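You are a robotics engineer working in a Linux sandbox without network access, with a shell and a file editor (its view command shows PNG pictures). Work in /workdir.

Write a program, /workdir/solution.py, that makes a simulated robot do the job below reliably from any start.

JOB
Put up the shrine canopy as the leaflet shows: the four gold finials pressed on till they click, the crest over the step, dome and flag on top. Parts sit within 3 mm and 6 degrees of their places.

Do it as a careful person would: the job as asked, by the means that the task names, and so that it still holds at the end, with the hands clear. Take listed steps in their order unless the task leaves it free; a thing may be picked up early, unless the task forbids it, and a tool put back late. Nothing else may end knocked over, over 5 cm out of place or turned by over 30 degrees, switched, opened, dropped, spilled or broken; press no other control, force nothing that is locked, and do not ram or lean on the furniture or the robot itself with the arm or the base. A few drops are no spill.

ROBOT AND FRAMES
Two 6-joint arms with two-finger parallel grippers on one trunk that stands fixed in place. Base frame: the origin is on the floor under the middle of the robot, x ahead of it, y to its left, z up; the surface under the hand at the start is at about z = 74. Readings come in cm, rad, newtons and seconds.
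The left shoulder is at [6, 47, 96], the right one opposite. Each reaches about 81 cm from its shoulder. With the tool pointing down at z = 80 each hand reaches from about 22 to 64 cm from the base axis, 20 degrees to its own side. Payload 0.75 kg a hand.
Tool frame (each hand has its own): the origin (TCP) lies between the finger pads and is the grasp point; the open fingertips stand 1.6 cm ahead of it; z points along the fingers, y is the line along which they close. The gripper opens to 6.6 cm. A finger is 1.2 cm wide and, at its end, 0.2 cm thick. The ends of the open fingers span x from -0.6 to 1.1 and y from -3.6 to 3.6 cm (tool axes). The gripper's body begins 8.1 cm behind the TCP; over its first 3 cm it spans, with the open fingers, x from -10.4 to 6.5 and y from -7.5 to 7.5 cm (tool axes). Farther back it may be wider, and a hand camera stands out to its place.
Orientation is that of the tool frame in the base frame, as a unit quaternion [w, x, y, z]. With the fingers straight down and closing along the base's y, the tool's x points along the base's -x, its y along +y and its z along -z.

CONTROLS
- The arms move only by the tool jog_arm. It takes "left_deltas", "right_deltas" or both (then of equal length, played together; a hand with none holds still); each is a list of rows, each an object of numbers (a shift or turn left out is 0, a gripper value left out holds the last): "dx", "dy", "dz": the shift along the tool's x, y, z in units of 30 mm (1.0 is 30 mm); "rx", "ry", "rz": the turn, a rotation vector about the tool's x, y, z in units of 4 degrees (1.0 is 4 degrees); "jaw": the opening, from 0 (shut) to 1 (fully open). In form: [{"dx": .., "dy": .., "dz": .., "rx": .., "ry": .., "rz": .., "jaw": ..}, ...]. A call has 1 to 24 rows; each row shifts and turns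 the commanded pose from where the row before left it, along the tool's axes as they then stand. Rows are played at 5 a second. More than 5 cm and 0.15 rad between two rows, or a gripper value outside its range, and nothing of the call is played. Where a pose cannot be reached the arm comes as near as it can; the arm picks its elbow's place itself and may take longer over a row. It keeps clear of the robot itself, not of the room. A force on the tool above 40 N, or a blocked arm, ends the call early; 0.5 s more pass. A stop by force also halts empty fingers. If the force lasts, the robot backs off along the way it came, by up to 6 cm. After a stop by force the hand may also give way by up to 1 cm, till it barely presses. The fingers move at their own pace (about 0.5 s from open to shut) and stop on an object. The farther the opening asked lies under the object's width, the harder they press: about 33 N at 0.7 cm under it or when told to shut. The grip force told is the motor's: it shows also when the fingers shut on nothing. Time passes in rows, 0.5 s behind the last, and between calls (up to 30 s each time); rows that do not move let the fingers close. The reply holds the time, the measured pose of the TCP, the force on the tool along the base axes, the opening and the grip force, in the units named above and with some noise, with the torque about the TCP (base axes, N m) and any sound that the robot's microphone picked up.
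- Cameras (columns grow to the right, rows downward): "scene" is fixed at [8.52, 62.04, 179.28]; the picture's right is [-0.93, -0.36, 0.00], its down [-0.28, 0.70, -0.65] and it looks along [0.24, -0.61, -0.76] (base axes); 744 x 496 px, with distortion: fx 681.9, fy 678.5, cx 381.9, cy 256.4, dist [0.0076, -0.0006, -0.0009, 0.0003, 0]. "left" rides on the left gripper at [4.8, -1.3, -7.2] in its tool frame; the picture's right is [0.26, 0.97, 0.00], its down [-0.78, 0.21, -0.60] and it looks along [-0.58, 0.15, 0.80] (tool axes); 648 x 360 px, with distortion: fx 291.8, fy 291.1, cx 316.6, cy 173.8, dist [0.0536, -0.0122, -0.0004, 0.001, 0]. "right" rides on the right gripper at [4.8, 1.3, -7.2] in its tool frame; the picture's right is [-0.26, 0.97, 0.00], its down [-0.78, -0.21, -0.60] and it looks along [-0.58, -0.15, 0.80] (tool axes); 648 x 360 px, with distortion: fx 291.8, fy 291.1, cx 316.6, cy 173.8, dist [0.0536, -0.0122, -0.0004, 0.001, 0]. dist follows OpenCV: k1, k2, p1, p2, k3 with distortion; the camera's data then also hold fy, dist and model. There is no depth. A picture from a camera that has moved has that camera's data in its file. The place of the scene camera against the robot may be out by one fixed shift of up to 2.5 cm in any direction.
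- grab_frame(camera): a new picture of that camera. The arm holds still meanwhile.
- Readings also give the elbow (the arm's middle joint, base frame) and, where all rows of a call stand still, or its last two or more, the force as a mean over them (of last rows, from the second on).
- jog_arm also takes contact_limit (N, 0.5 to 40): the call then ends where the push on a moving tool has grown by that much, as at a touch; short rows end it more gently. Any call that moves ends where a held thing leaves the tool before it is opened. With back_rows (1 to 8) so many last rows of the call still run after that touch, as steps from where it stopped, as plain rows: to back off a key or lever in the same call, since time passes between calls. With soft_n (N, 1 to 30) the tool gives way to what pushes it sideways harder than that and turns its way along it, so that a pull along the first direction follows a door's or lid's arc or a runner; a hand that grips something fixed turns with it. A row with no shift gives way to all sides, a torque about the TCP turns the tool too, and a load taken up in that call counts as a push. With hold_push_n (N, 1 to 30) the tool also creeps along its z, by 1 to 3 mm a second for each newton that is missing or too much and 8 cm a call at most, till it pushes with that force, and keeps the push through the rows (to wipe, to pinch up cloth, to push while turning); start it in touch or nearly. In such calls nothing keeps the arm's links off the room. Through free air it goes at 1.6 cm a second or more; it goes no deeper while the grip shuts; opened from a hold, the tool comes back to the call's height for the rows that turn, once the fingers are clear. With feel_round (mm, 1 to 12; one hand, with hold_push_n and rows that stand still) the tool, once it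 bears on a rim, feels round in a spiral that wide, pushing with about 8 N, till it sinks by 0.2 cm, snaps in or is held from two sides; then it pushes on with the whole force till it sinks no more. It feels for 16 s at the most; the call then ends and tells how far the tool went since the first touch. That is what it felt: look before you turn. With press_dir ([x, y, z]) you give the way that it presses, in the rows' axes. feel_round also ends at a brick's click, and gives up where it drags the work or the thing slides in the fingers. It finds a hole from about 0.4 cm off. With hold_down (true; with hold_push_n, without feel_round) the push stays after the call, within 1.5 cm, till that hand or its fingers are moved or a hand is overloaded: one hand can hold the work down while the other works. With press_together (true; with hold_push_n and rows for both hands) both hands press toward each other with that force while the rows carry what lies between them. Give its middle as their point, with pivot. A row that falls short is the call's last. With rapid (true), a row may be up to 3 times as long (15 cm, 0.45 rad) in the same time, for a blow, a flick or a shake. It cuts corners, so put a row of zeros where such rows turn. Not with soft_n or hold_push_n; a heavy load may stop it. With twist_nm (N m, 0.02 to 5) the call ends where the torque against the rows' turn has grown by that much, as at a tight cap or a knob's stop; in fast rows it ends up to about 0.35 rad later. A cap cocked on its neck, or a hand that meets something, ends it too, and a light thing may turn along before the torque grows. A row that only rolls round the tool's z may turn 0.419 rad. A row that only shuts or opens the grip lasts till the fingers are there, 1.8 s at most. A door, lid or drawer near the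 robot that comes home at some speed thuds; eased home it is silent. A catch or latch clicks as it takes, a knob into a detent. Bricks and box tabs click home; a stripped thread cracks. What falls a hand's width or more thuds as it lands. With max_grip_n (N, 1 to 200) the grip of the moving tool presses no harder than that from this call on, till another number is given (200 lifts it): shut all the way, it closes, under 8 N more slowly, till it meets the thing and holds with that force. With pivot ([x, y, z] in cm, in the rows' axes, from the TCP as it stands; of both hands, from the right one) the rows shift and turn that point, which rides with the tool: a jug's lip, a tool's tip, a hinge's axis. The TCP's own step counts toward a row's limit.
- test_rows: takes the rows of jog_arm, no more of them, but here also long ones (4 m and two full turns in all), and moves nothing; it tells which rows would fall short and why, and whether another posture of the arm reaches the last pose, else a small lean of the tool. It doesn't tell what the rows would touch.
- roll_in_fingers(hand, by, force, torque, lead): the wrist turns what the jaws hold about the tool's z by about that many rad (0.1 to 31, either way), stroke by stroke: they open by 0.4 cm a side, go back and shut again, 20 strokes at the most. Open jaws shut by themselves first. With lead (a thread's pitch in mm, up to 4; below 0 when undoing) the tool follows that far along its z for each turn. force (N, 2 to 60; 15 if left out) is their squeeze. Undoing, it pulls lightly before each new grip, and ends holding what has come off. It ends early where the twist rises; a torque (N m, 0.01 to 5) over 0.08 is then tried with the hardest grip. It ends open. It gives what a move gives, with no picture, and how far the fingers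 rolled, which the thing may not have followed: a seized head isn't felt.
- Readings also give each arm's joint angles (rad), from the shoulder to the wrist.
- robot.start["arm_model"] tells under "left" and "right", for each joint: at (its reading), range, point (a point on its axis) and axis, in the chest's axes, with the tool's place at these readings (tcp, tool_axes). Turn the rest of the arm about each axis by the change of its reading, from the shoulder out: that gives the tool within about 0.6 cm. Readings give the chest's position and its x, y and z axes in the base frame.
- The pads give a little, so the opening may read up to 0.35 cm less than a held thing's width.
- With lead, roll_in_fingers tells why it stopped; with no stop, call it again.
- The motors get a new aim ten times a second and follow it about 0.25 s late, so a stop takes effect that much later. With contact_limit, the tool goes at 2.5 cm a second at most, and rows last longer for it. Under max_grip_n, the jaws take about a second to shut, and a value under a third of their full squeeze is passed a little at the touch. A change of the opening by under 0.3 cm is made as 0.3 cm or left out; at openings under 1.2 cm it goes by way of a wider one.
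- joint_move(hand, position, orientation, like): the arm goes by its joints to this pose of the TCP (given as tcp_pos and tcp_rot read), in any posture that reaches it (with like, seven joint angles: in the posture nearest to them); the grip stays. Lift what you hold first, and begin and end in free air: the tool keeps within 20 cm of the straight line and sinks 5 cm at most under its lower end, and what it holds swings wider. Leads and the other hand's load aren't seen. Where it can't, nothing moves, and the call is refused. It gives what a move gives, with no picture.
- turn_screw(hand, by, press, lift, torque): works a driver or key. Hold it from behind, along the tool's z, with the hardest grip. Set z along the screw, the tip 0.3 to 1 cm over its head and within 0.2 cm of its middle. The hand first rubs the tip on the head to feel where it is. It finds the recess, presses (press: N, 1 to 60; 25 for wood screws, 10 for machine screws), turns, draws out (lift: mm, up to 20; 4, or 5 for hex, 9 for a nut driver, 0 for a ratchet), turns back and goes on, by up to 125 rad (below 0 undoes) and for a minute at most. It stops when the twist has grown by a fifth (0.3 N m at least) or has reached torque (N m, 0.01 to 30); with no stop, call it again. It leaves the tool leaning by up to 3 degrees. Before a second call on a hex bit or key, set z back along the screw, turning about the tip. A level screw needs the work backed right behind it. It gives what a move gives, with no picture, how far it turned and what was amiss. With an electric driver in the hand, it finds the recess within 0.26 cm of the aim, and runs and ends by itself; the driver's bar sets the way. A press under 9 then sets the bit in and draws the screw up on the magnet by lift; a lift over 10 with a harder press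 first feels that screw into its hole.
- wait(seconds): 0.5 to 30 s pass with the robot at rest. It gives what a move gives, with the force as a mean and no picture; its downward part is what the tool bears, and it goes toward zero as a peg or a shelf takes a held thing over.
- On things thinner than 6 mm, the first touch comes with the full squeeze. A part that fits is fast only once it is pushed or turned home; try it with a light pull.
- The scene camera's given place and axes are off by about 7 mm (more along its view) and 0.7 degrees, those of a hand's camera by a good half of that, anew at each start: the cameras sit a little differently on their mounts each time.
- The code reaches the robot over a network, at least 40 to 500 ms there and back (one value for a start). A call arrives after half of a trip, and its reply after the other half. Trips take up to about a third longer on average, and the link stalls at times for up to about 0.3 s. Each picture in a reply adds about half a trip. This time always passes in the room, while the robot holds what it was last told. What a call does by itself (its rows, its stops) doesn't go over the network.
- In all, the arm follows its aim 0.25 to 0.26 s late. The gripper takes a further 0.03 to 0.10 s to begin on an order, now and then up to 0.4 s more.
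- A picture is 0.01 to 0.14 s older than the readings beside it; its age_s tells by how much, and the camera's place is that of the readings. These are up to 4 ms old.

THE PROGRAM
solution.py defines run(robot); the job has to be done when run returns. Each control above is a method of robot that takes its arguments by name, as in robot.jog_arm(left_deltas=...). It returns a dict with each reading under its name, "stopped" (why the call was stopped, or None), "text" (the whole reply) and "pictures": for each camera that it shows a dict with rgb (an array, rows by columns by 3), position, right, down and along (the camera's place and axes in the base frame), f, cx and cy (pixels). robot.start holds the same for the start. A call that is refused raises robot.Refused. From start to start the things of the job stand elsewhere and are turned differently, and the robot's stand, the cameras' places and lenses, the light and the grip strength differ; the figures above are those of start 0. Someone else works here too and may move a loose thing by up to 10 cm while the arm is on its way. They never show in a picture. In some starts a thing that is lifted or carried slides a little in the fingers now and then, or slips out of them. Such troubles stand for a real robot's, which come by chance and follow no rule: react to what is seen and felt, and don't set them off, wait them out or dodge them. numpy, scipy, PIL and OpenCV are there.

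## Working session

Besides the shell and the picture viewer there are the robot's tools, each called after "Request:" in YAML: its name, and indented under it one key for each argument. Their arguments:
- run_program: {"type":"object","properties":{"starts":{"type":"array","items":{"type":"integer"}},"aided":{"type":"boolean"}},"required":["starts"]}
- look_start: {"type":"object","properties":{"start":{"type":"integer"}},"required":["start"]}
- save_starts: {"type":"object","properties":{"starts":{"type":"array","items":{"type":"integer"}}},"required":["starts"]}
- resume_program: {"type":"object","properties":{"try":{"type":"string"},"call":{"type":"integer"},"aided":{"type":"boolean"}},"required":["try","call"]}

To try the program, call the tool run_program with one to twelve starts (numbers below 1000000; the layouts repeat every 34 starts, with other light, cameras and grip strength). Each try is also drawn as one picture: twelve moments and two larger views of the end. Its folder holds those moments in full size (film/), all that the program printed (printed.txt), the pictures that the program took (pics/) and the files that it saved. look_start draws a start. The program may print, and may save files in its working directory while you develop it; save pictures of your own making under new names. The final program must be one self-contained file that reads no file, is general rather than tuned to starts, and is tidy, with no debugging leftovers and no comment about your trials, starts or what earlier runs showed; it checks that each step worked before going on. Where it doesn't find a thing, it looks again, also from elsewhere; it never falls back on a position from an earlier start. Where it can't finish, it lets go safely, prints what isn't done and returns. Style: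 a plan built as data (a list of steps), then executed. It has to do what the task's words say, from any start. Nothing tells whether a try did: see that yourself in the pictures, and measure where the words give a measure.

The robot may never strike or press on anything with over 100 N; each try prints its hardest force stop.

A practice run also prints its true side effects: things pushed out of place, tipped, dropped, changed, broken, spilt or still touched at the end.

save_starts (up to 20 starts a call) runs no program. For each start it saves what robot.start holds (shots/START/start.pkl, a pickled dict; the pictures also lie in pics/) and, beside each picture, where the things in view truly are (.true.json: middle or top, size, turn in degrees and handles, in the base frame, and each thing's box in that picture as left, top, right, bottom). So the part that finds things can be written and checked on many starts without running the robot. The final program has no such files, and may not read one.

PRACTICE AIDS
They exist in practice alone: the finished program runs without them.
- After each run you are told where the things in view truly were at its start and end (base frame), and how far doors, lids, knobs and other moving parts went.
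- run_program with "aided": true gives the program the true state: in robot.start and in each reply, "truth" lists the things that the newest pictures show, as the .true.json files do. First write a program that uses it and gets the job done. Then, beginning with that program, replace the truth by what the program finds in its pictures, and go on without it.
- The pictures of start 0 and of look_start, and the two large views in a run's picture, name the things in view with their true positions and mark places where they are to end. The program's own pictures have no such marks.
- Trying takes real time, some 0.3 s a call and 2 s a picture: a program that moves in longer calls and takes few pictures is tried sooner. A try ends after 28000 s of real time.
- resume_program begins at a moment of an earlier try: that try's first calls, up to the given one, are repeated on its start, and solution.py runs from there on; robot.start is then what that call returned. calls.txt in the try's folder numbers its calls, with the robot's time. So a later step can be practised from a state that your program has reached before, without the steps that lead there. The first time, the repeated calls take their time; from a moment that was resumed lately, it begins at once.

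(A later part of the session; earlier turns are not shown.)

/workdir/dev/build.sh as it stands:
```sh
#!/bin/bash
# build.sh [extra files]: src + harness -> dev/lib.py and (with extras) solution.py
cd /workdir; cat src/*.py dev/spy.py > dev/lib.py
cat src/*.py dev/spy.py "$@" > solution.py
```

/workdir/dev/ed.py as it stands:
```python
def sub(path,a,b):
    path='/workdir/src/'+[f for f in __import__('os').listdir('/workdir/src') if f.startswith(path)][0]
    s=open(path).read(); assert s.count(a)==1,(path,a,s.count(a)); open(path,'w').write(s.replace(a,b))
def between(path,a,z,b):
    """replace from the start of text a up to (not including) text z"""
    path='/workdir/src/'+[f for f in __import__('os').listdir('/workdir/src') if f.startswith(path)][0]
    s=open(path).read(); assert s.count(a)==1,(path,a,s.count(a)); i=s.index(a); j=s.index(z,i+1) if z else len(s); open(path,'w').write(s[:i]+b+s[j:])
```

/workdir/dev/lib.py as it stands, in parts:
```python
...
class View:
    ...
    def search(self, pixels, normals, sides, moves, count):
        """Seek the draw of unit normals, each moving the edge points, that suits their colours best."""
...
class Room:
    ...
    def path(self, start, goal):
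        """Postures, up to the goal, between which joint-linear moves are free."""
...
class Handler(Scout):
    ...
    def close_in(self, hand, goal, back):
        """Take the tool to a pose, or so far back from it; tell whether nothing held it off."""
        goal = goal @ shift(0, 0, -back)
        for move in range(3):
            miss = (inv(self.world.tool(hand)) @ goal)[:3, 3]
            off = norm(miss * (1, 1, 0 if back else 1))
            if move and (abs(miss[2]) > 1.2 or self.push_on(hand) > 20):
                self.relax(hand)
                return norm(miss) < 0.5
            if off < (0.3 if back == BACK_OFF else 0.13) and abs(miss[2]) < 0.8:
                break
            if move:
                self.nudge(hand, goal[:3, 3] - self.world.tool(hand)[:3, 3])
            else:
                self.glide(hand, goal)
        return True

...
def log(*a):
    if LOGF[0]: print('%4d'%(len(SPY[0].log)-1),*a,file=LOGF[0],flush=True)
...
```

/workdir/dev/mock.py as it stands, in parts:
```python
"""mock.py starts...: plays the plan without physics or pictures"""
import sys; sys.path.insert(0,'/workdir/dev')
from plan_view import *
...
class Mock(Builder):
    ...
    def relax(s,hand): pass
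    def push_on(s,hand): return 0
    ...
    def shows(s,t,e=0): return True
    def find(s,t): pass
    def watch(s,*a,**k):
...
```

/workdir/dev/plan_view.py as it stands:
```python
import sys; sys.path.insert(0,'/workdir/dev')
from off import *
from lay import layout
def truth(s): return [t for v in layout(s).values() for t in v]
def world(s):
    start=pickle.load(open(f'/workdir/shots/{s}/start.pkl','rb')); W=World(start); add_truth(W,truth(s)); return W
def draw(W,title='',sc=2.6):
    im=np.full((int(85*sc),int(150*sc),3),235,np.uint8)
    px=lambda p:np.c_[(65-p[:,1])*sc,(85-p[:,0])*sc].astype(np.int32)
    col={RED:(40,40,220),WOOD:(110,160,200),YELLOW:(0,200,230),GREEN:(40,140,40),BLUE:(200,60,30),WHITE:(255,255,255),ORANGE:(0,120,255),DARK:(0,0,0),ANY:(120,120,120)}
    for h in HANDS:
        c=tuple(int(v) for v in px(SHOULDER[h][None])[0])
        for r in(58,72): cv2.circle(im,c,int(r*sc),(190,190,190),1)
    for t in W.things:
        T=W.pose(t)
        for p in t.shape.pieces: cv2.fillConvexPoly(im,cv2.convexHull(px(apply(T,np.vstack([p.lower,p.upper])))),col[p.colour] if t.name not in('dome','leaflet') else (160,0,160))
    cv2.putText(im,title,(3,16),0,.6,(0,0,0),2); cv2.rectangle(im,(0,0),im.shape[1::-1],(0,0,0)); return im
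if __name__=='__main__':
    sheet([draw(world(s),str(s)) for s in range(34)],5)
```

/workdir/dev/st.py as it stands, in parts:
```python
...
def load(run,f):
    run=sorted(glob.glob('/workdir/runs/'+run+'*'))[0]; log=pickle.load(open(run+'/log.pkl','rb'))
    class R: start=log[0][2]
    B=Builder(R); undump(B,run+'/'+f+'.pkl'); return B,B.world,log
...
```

```bash
cd /workdir && sed -i 's/    def find(s,t): pass/    def find(s,t): pass\n    def relocate(s,t): return False/' dev/mock.py; for r in 119 117; do grep -n -B9 -A4 "TROUBLE" runs/038_start$r/log.txt | grep -v "TEST" | cut -c1-210 | awk '/TROUBLE (stopped|the left arm|the flag is out|the railing)/{for(i=NR-9;i<NR;i++) if(i in b) print b[i]; print; n=4; next} n>0{print; n--; next} {b[NR]=$0}' ; done
```

```text
27- 149 == get the flag out of the way t 219.2 cpu 82
28- 149 == get the dome out of the way t 219.2 cpu 82
29- 149 == bring the screen within reach t 219.2 cpu 82
30- 149 == back screen t 219.2 cpu 83
31- 149 screen right 59 45.0 [ 5.25 -0.    7.95]
32- 156       close 5.0 True [-0.02 -0.1  -0.03] [-14.2, -7.1, 2.1]
33- 159       close 2.0 True [ 0.07  0.01 -0.19] [5.6, 2.9, 2.0]
34- 163       close 0 True [-0.13 -0.09 -0.12] [3.3, 1.9, 2.5]
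35- 168 TEXT joint_move stopped (right hand): the force on the tool passed its limit at 40 N (the readings are from after the stop); the commanded pose is now the measured one
36: 168 !! TROUBLE stopped (right hand): the force on the tool passed its limit at 40 N (the readings are from after the stop); the commanded pose is now the measured one | fit bring _loser new seat run approac
37- 177    tip [ 0.14 -0.12  2.89] rot [-0.07  4.47 -0.08] [6.8, 1.5, -5.7] 20/20 83/95 110/133 179/179 [([38.9, -17.3, 86.2], 5)]
38- 180    tip [-0.2  -0.1   1.04] rot [-0.02  4.9  -0.14] [0.2, -0.1, 3.2] 20/21 95/101 107/130 159/159 [([38.9, -17.0, 84.4], 5)]
39- 186    tip [-0.37  0.09 -0.43] rot [-0.22  4.97  0.11] [-2.4, -0.7, 4.8] 18/19 73/75 98/124 121/121 [([39.1, -16.8, 82.9], 5)]
40- 189    tip [-0.14  0.13 -0.45] rot [-0.56  4.94  0.16] [-0.6, 2.9, 2.7] 17/17 76/78 97/121 120/121 [([39.2, -17.0, 82.9], 5)]
54- 245    tip [ 0.28  0.1  -0.42] rot [ 0.55 -6.86  0.39] [1.2, 1.3, 5.5] 17/24 59/80 20/30 127/144 [([33.0, -24.0, 79.3], 7)]
55- 248    tip [ 0.26  0.12 -0.57] rot [ 0.66 -7.16  0.3 ] [-7.2, -3.4, 3.5] 19/28 52/75 18/28 115/135 [([33.1, -24.0, 79.2], 7)]
56- 251    tip [-0.04  0.15 -0.67] rot [ 0.99 -7.09  0.26] [-7.8, -4.4, 2.5] 20/27 53/77 15/32 119/137 [([33.3, -24.0, 79.1], 7)]
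57- 254    tip [-0.11  0.05 -0.64] rot [ 0.17 -0.09  0.44] [7.5, 6.6, -5.6] 19/26 44/74 15/28 118/136 [([33.0, -24.0, 78.8], 1)]
58- 257    tip [-0.04  0.11 -1.38] rot [ 0.47 -0.2   0.18] [0.4, 0.9, 8.8] 28/36 51/74 14/20 113/129 [([33.0, -24.0, 78.0], 1)]
59- 272    relocated railing [79 88] [ 33.17 -24.27  77.54] 8.882557363675865
60- 275    relocated railing [45 61] [ 33.19 -24.24  77.43] 6.988694009680689
61- 278    relocated railing [86 89] [ 33.17 -24.25  77.19] 1.1765035233351435
62- 278    confirm railing True 86/89 [ 33.17 -24.25  77.19] rel [  7.45   0.1    3.19   1.03   0.8  -89.45]
63: 278 !! TROUBLE the railing does not sit in its place | fit bring _loser new seat
64- 278 railing right 33 0.0 [-1.5   0.    4.35]
65- 282       close 5.0 True [-0.06  0.17  0.03] [-7.0, -5.2, 0.0]
66- 285       close 2.0 True [ 0.03 -0.08  0.02] [-7.6, -5.5, 0.6]
67- 289       close 0 True [-0.04  0.09 -0.09] [-7.7, -5.2, 1.6]
231- 933    tip [ 0.01 -0.04 -0.64] rot [-0.33 -0.06  0.15] [-3.0, -2.9, 0.5] 59/80 64/75 185/198 193/214 [([33.2, -16.6, 94.8], 1)]
232- 936    tip [ 0.04 -0.02 -1.18] rot [ 0.16 -0.26  0.21] [1.5, 2.7, 12.6] 58/79 41/56 190/204 192/209 [([33.2, -16.6, 94.3], 0)]
233- 941    seated [-0.01  0.07  0.04  0.38  0.16  0.  ] 79/92 48/65 [([33.2, -16.6, 94.3], 0)]
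235- 953    confirm dome True 78/90 [ 33.28 -16.77  92.58] rel None
236- 953 == flag t 1175.9 cpu 219
237- 953 flag right 405 55.0 [0.3  1.11 1.15]
238- 960       close 5.0 True [ 0.26  0.13 -0.07] [3.0, 0.1, 2.2]
239- 962       close 2.0 True [ 0.01 -0.09 -0.03] [-6.1, 2.1, 4.4]
240- 965 TEXT jog_arm stopped in row 3 (right hand): the force on the tool passed its limit at 40 N (the readings are from after the stop); the commanded pose is now the measured one
241: 965 !! TROUBLE stopped in row 3 (right hand): the force on the tool passed its limit at 40 N (the readings are from after the stop); the commanded pose is now the measured one | fit bring fetch take new pi
242- 966 flag right 720 115.0 [0.   1.27 0.36]
243- 971       close 5.0 True [ 0.07 -0.02 -0.  ] [-3.6, 7.7, 2.2]
244- 972       close 2.0 True [-0.07  0.03 -0.01] [-0.5, -1.9, 4.6]
245- 974       close 0 True [-0.07 -0.03  0.03] [1.3, -1.9, 4.4]
81- 376    tip [-0.03 -0.03 -1.39] rot [ 0.03  0.06 -0.03] [-9.4, 12.2, 5.1] 26/30 52/73 27/39 91/93 [([42.2, 4.2, 78.0], 1)]
82- 390    confirm railing True 67/79 [42.31  4.29 76.79] rel [ -7.45   0.06   2.78  -0.92   0.67 -89.63]
83- 390    seated [-0.06 -0.05 -0.02 -1.01 -0.16 -0.1 ] 67/79 [([42.2, 4.1, 78.0], 0)]
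84- 390 == back right pillar t 495.0 cpu 100
85- 390 pillar left 83 45.0 [ 0.   0.  11.8]
86- 396       close 5.0 True [ 0.08  0.01 -0.05] [0.7, -1.6, 4.1]
87- 398       close 2.0 True [ 0.1   0.06 -0.02] [-10.1, 9.1, 1.8]
88- 400       close 0 True [-0.09  0.01 -0.04] [-10.8, 8.2, 2.7]
89- 413    tip [ 1.23 -0.27  5.11] rot [ 4.69 -0.16 -0.21] [-7.1, 9.4, 0.7] 65/77 63/77 0/0 241/295 [([46.4, -10.5, 89.6], 5)]
90: 413 !! TROUBLE the left arm cannot follow a straight line there | fit bring _loser new seat run approach glide new glide
91- 425    tip [ 1.16 -0.93  5.06] rot [ 0.67 -0.13 -0.02] [-12.0, 16.9, -2.1] 64/72 69/79 0/0 247/302 [([46.4, -10.4, 89.6], 1)]
83- 390    seated [-0.06 -0.05 -0.02 -1.01 -0.16 -0.1 ] 67/79 [([42.2, 4.1, 78.0], 0)]
84- 390 == back right pillar t 495.0 cpu 100
85- 390 pillar left 83 45.0 [ 0.   0.  11.8]
86- 396       close 5.0 True [ 0.08  0.01 -0.05] [0.7, -1.6, 4.1]
87- 398       close 2.0 True [ 0.1   0.06 -0.02] [-10.1, 9.1, 1.8]
88- 400       close 0 True [-0.09  0.01 -0.04] [-10.8, 8.2, 2.7]
89- 413    tip [ 1.23 -0.27  5.11] rot [ 4.69 -0.16 -0.21] [-7.1, 9.4, 0.7] 65/77 63/77 0/0 241/295 [([46.4, -10.5, 89.6], 5)]
92: 425 !! TROUBLE the left arm cannot follow a straight line there | fit bring _loser new seat run approach glide new glide
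93- 437    tip [ 1.22 -1.94  4.66] rot [-3.   -0.4  -0.24] [-10.5, 13.9, -1.8] 63/74 80/85 0/0 268/313 [([46.1, -9.9, 89.2], 3)]
94- 441    tip [ 0.06 -0.16  0.9 ] rot [-0.31 -0.11 -0.23] [-11.5, 15.6, -1.9] 66/79 70/73 5/5 220/266 [([47.8, -10.6, 85.5], 0)]
95- 447    tip [ 0.05 -0.04 -0.48] rot [-0.75 -0.1  -0.4 ] [-15.5, 19.4, -0.6] 65/74 66/71 12/12 202/245 [([47.9, -10.8, 84.1], 1)]
96- 450    tip [-0.02 -0.03 -1.37] rot [ 0.02 -0.02 -0.14] [17.2, -22.7, -1.6] 58/73 66/75 18/18 199/236 [([48.0, -10.7, 83.2], 0)]
223- 936    tip [-0.03  0.02 -0.5 ] rot [ 0.04  0.14 -0.19] [14.3, 17.6, 4.3] 51/90 49/63 150/162 241/308 [([42.1, -3.1, 95.0], 1)]
224- 939    tip [-0.08  0.08 -1.18] rot [ 0.35  0.37 -0.06] [4.5, 5.1, 0.8] 62/87 32/50 168/185 232/295 [([42.1, -3.1, 94.3], 0)]
225- 944    seated [-0.06  0.03  0.03  0.25  0.19  0.  ] 80/87 43/61 [([42.1, -3.1, 94.3], 0)]
227- 956    confirm dome True 69/84 [42.11 -3.   92.47] rel None
228- 956 == flag t 1194.0 cpu 198
229- 956 flag right 547 100.0 [0.   1.28 0.42]
230- 963       close 5.0 True [-0.03  0.02  0.15] [12.5, -4.8, -4.4]
231- 964       close 2.0 True [-0.01  0.06 -0.  ] [3.3, -1.3, 4.8]
232- 966       close 0 True [0.05 0.07 0.  ] [4.0, -0.4, 3.8]
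233: 978 !! TROUBLE the flag is out of reach | fit bring fetch new hand_over reach_for
234- 994       close 5.0 True [ 0.13  0.09 -0.13] [-4.4, 13.1, -1.8]
235- 995       close 2.0 True [ 0.1  -0.05  0.06] [-7.9, 13.9, -0.8]
236- 997       close 0 True [ 0.07 -0.02 -0.01] [-6.8, 14.4, -0.3]
237-1002    hand_over right flag True 72/77 42/48
```

```bash
cd /workdir && python3 - <<'EOF'
import pickle,numpy as np
np.set_printoptions(precision=2,suppress=True,linewidth=200)
P=pickle.load(open('/workdir/runs/038_start119/log.pkl','rb'))
for rng in (range(163,172),range(958,968)):
  for k in rng:
    n,a,r=P[k]
    if 'right_tcp_pos' in r: print(k,n,len(a.get('right_deltas',[])),r['right_tcp_pos'],r['right_contact_force'],r['right_finger_gap'],r['right_joint angles'],[(t['centre'],t['tilt']) for t in r.get('truth') or [] if t['name'] in (('back screen',) if k<500 else ('saffron flag',))])
  print()
print(P[168][1]); print(P[965][1]); print(P[964][1])
EOF
```

```text
163 jog_arm 2 [54.03, 0.28, 84.49] [3.3, 1.9, 2.5] 2.2 [0.611, 1.007, 0.0, 0.862, 0.824, 0.871, 1.909] [([54.0, 5.5, 80.7], 0)]
164 jog_arm 2 [54.02, 0.27, 84.45] [4.1, 3.8, 4.5] 0.49 [0.611, 1.007, 0.0, 0.862, 0.826, 0.871, 1.908] [([54.1, 5.5, 80.7], 0)]
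165 jog_arm 6 [53.96, 0.2, 85.79] [1.4, 0.3, -6.7] 0.49 [0.609, 0.99, 0.0, 0.85, 0.803, 0.901, 1.939] [([54.0, 5.4, 82.0], 0)]
166 jog_arm 7 [53.91, 0.02, 88.11] [3.9, 3.3, -7.3] 0.49 [0.607, 0.955, 0.0, 0.836, 0.773, 0.941, 1.984] [([54.0, 5.3, 84.3], 1)]
168 joint_move 0 [61.98, -6.32, 99.97] [14.5, 7.5, -8.6] 0.49 [0.461, 0.789, 0.0, 0.883, 0.93, 0.805, 1.721] [([63.4, -0.5, 97.4], 20)]
169 joint_move 0 [39.49, -22.61, 89.5] [10.7, 3.9, -6.4] 0.49 [0.262, 0.248, 0.0, 2.129, 1.237, 0.908, 1.042] [([39.0, -17.2, 86.1], 5)]
170 wait 0 [39.45, -22.62, 89.51] [8.5, 3.9, -5.9] 0.49 [0.262, 0.246, 0.0, 2.131, 1.237, 0.908, 1.04] [([38.9, -17.2, 86.1], 5)]

958 joint_move 0 [31.45, -69.59, 79.16] [0.9, -1.0, 3.6] 2.05 [-0.328, 0.382, 0.0, 2.379, 1.735, -0.731, -0.026] [([31.1, -71.7, 74.4], 96)]
959 wait 0 [31.16, -69.66, 79.09] [3.0, 0.1, 2.2] 2.05 [-0.335, 0.382, 0.0, 2.381, 1.744, -0.731, -0.028] [([31.1, -71.7, 74.4], 96)]
961 jog_arm 5 [31.12, -71.63, 76.94] [-5.3, 4.5, 6.4] 2.05 [-0.398, 0.473, 0.0, 2.358, 1.576, -0.707, 0.119] [([31.1, -71.7, 74.4], 96)]
962 jog_arm 2 [31.34, -71.74, 76.96] [-6.1, 2.1, 4.4] 2.05 [-0.398, 0.475, 0.0, 2.349, 1.585, -0.705, 0.115] [([31.1, -71.7, 74.4], 96)]
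964 jog_arm 5 [31.23, -72.94, 75.79] [-8.2, 12.9, 18.2] 2.09 [-0.429, 0.531, 0.0, 2.33, 1.499, -0.714, 0.169] [([31.1, -71.7, 74.4], 96)]
965 jog_arm 3 [31.29, -72.99, 75.83] [-0.2, 0.5, 3.0] 2.09 [-0.426, 0.534, 0.0, 2.328, 1.489, -0.723, 0.183] [([31.1, -71.7, 74.4], 96)]
966 jog_arm 8 [31.61, -69.72, 79.62] [5.8, -4.0, -11.1] 2.05 [-0.318, 0.379, 0.0, 2.388, 1.693, -0.754, 0.054] [([31.2, -71.8, 74.4], 96)]
967 jog_arm 2 [31.59, -69.71, 79.63] [5.8, -2.9, -9.0] 2.05 [-0.318, 0.379, 0.0, 2.388, 1.693, -0.756, 0.054] [([31.2, -71.8, 74.4], 96)]

{'hand': 'right', 'position': [58.0645463498416, -15.49038855515182, 133.78958757614365], 'like': [0.3570474153795041, 0.3480486378044533, 0.0, 0.8128285316919532, 1.025895041845881, 0.724851743613517, 1.5766486853885222], 'orientation': [-0.10368589927652333, 0.49082388120833176, 0.5172220844811477, 0.693413633592378]}
{'right_deltas': [{'dx': 0.008695317066544325, 'dy': -0.016460246496942926, 'dz': 0.0640999668520174, 'rx': 2.6046858647456204e-15, 'ry': -2.3222902929062603e-15, 'rz': -5.163666506706707e-15}, {'dx': 0.008695317066525377, 'dy': -0.016460246496938186, 'dz': 0.06409996685202242, 'rx': -5.3995019953099276e-15, 'ry': 5.24472983287324e-15, 'rz': -2.7324661510617863e-16}, {}]}
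{'right_deltas': [{'dx': -0.07440535205598071, 'dy': -0.008452915524893948, 'dz': -0.0008873824841817424, 'rx': -0.009538529188049058, 'ry': -0.02387707438136179, 'rz': 0.07289594560229948}, {'dx': -0.0006590980724610063, 'dy': -0.011966621428579552, 'dz': 0.23097418627499375, 'rx': -0.004941122439136097, 'ry': -0.06746720177092468, 'rz': -0.034652586299470794}, {'dx': -0.0022377078851292254, 'dy': -0.012059944751342755, 'dz': 0.23028255892251792, 'rx': -0.005294799551317071, 'ry': -0.07202102333099727, 'rz': -0.034082159278314234}, {'dx': -0.001109503689538845, 'dy': -0.012048462727529833, 'dz': 0.23015922516513646, 'rx': -0.005393666257042595, 'ry': -0.07204337247181312, 'rz': -0.03424805350283714}, {}]}
```

```bash
cd /workdir && python3 - <<'EOF'
import glob,re,numpy as np
Z=[]
for f in sorted(glob.glob('runs/03[0-9]*/log.txt')):
    part=''
    for l in open(f):
        m=re.match(r'\s*\d+ (\w+) (left|right) \d+',l)
        if m: part=m.group(1)
        m=re.search(r'close (\S+) (\w+) \[(.*?)\] \[(.*?)\]',l)
        if m: Z.append((float(m.group(1)),m.group(2),[float(x) for x in m.group(3).split()],float(m.group(4).split(',')[2]),f[5:-8],l[:4],part))
print(len(Z))
for b in (5,2,0):
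    z=np.array([t[3] for t in Z if t[0]==b]); print(b,len(z),np.percentile(z,[1,10,50,90,99,99.7,100]))
for t in Z:
    if t[3]>11: print(t)
EOF
```

```text
8121
5 1698 [-7.1    -4.      2.5     4.8     6.      6.7818  8.    ]
2 3128 [-6.9 -2.   3.2  5.   6.2  6.9 16. ]
0 3295 [-6.6    -0.16    3.5     5.2     8.006  14.1478 29.1   ]
(0.0, '1', [0.01, 0.07, 0.27], 13.1, '030_start16', ' 823', 'flag')
(0.0, '2', [0.11, 0.06, 0.21], 22.7, '030_start16', ' 824', 'flag')
(2.0, '1', [-0.07, -1.14, 2.48], 16.0, '030_start2', ' 137', 'screen')
(0.0, '1', [0.03, 0.04, 0.55], 12.5, '030_start32', ' 169', 'dome')
(0.0, '2', [0.04, 0.11, 0.54], 19.6, '030_start32', ' 170', 'dome')
(0.0, '1', [-0.06, 0.06, 0.55], 12.1, '030_start32', ' 194', 'dome')
(0.0, '2', [-0.02, 0.12, 0.55], 16.0, '030_start32', ' 195', 'dome')
(0.0, '1', [0.03, 0.13, 0.51], 13.9, '030_start32', ' 220', 'dome')
(0.0, '2', [0.03, 0.16, 0.49], 17.3, '030_start32', ' 221', 'dome')
(0.0, '0', [-0.07, 0.47, 2.45], 12.3, '030_start8', ' 186', 'screen')
(0.0, '1', [0.02, 0.05, 0.34], 27.3, '031_start25', ' 838', 'flag')
(0.0, '1', [-0.14, 0.08, 0.69], 19.7, '032_start34', ' 895', 'flag')
(0.0, '2', [-0.15, 0.08, 0.66], 29.1, '032_start34', ' 896', 'flag')
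(0.0, '1', [0.18, 0.05, 0.14], 16.3, '033_start39', ' 843', 'flag')
(0.0, '2', [0.15, 0.07, 0.1], 24.1, '033_start39', ' 844', 'flag')
(0.0, '1', [0.01, -0.11, 0.42], 23.1, '034_start51', ' 869', 'flag')
(0.0, 'True', [0.31, -0.38, 0.11], 12.5, '035_start106', ' 172', 'flag')
```

```bash
cd /workdir && python3 - <<'EOF'
import pickle,numpy as np
P=pickle.load(open('/workdir/runs/038_start119/log.pkl','rb'))
last=None
for k in range(255,292):
    n,a,r=P[k]
    f=[(t['centre'],t['tilt']) for t in r.get('truth') or [] if 'railing' in t['name'] and t['centre'][1]<-15]
    if f and f!=last: print(k,n,f); last=f
EOF
grep -c "relocated railing" runs/03[5-8]*/log.txt | tr '\n' ' '; grep -c "railing does not sit" runs/03[0-8]*/log.txt | grep -v ":0"; python3 tmp/z2.py 038_start119:railing:1:268 038_start119:railing:1:272 038_start119:railing:1:275 038_start119:railing:1:278
```

```text
255 jog_arm [([33.0, -24.0, 78.0], 1)]
259 jog_arm [([33.0, -24.0, 78.0], 0)]
291 jog_arm [([32.9, -24.1, 79.8], 1)]
runs/035_start100/log.txt:0 runs/035_start101/log.txt:0 runs/035_start102/log.txt:0 runs/035_start103/log.txt:0 runs/035_start104/log.txt:0 runs/035_start105/log.txt:0 runs/035_start106/log.txt:2 runs/035_start107/log.txt:1 runs/035_start108/log.txt:1 runs/035_start109/log.txt:2 runs/035_start110/log.txt:0 runs/035_start111/log.txt:2 runs/036_start104/log.txt:0 runs/036_start112/log.txt:0 runs/036_start113/log.txt:2 runs/036_start114/log.txt:0 runs/036_start115/log.txt:4 runs/036_start116/log.txt:8 runs/037_start116/log.txt:10 runs/037_start117/log.txt:0 runs/037_start118/log.txt:0 runs/037_start119/log.txt:2 runs/038_start117/log.txt:0 runs/038_start119/log.txt:5 runs/038_start86/log.txt:0 runs/038_start93/log.txt:0 runs/035_start107/log.txt:1
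runs/036_start116/log.txt:2
runs/037_start116/log.txt:1
runs/038_start119/log.txt:1
```

View /workdir/tmp/m1.png

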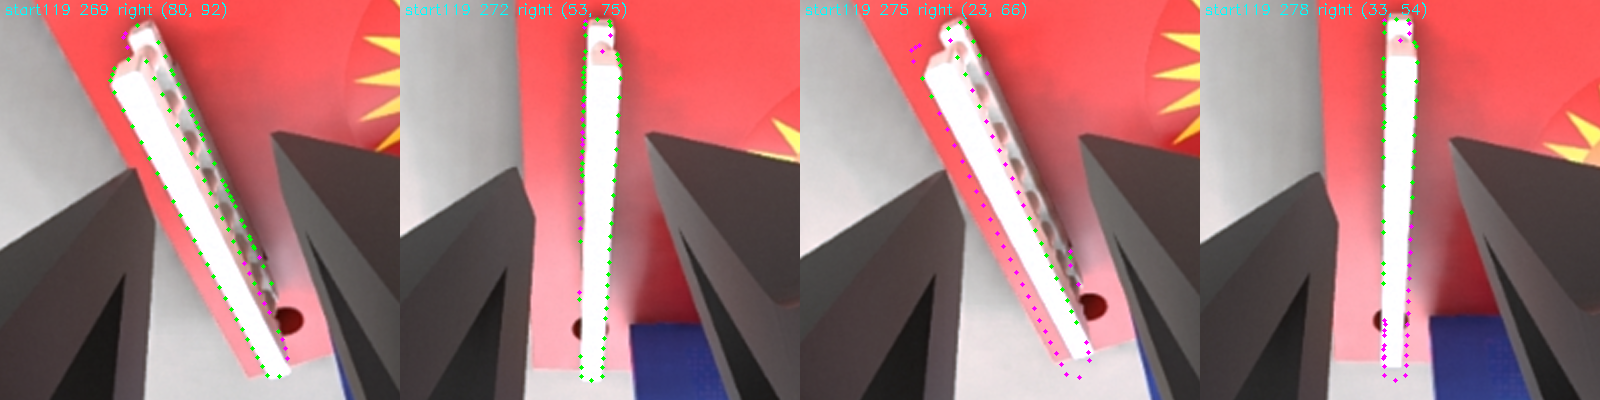

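```bash
cd /workdir && cat > tmp/e11.py <<'EOF'
import sys; sys.path.insert(0,'/workdir/dev')
from ed import *
sub('80','''self.push_on(hand) > 20):
                self.relax(hand)
                return norm(miss) < 0.5''','''self.push_on(hand) > 11):
                self.relax(hand)
                return norm(miss) < 0.7''')
EOF
python3 tmp/e11.py && bash dev/build.sh && FAST=1 OMP_NUM_THREADS=1 timeout 500 python3 dev/mock.py 7 2>&1 | tail -3; cp -r src tmp/src_039
```

```text
7 cpu 67 108 doR0 DRAW-pl flR90 DOWN DRAW-pa scL45 > raR16 raL45 > piR30 piR45 piR75 piL30 roR0 fiR0 fiR15 fiR30 fiL30 crR0 doR0 flR105 > > OK
```

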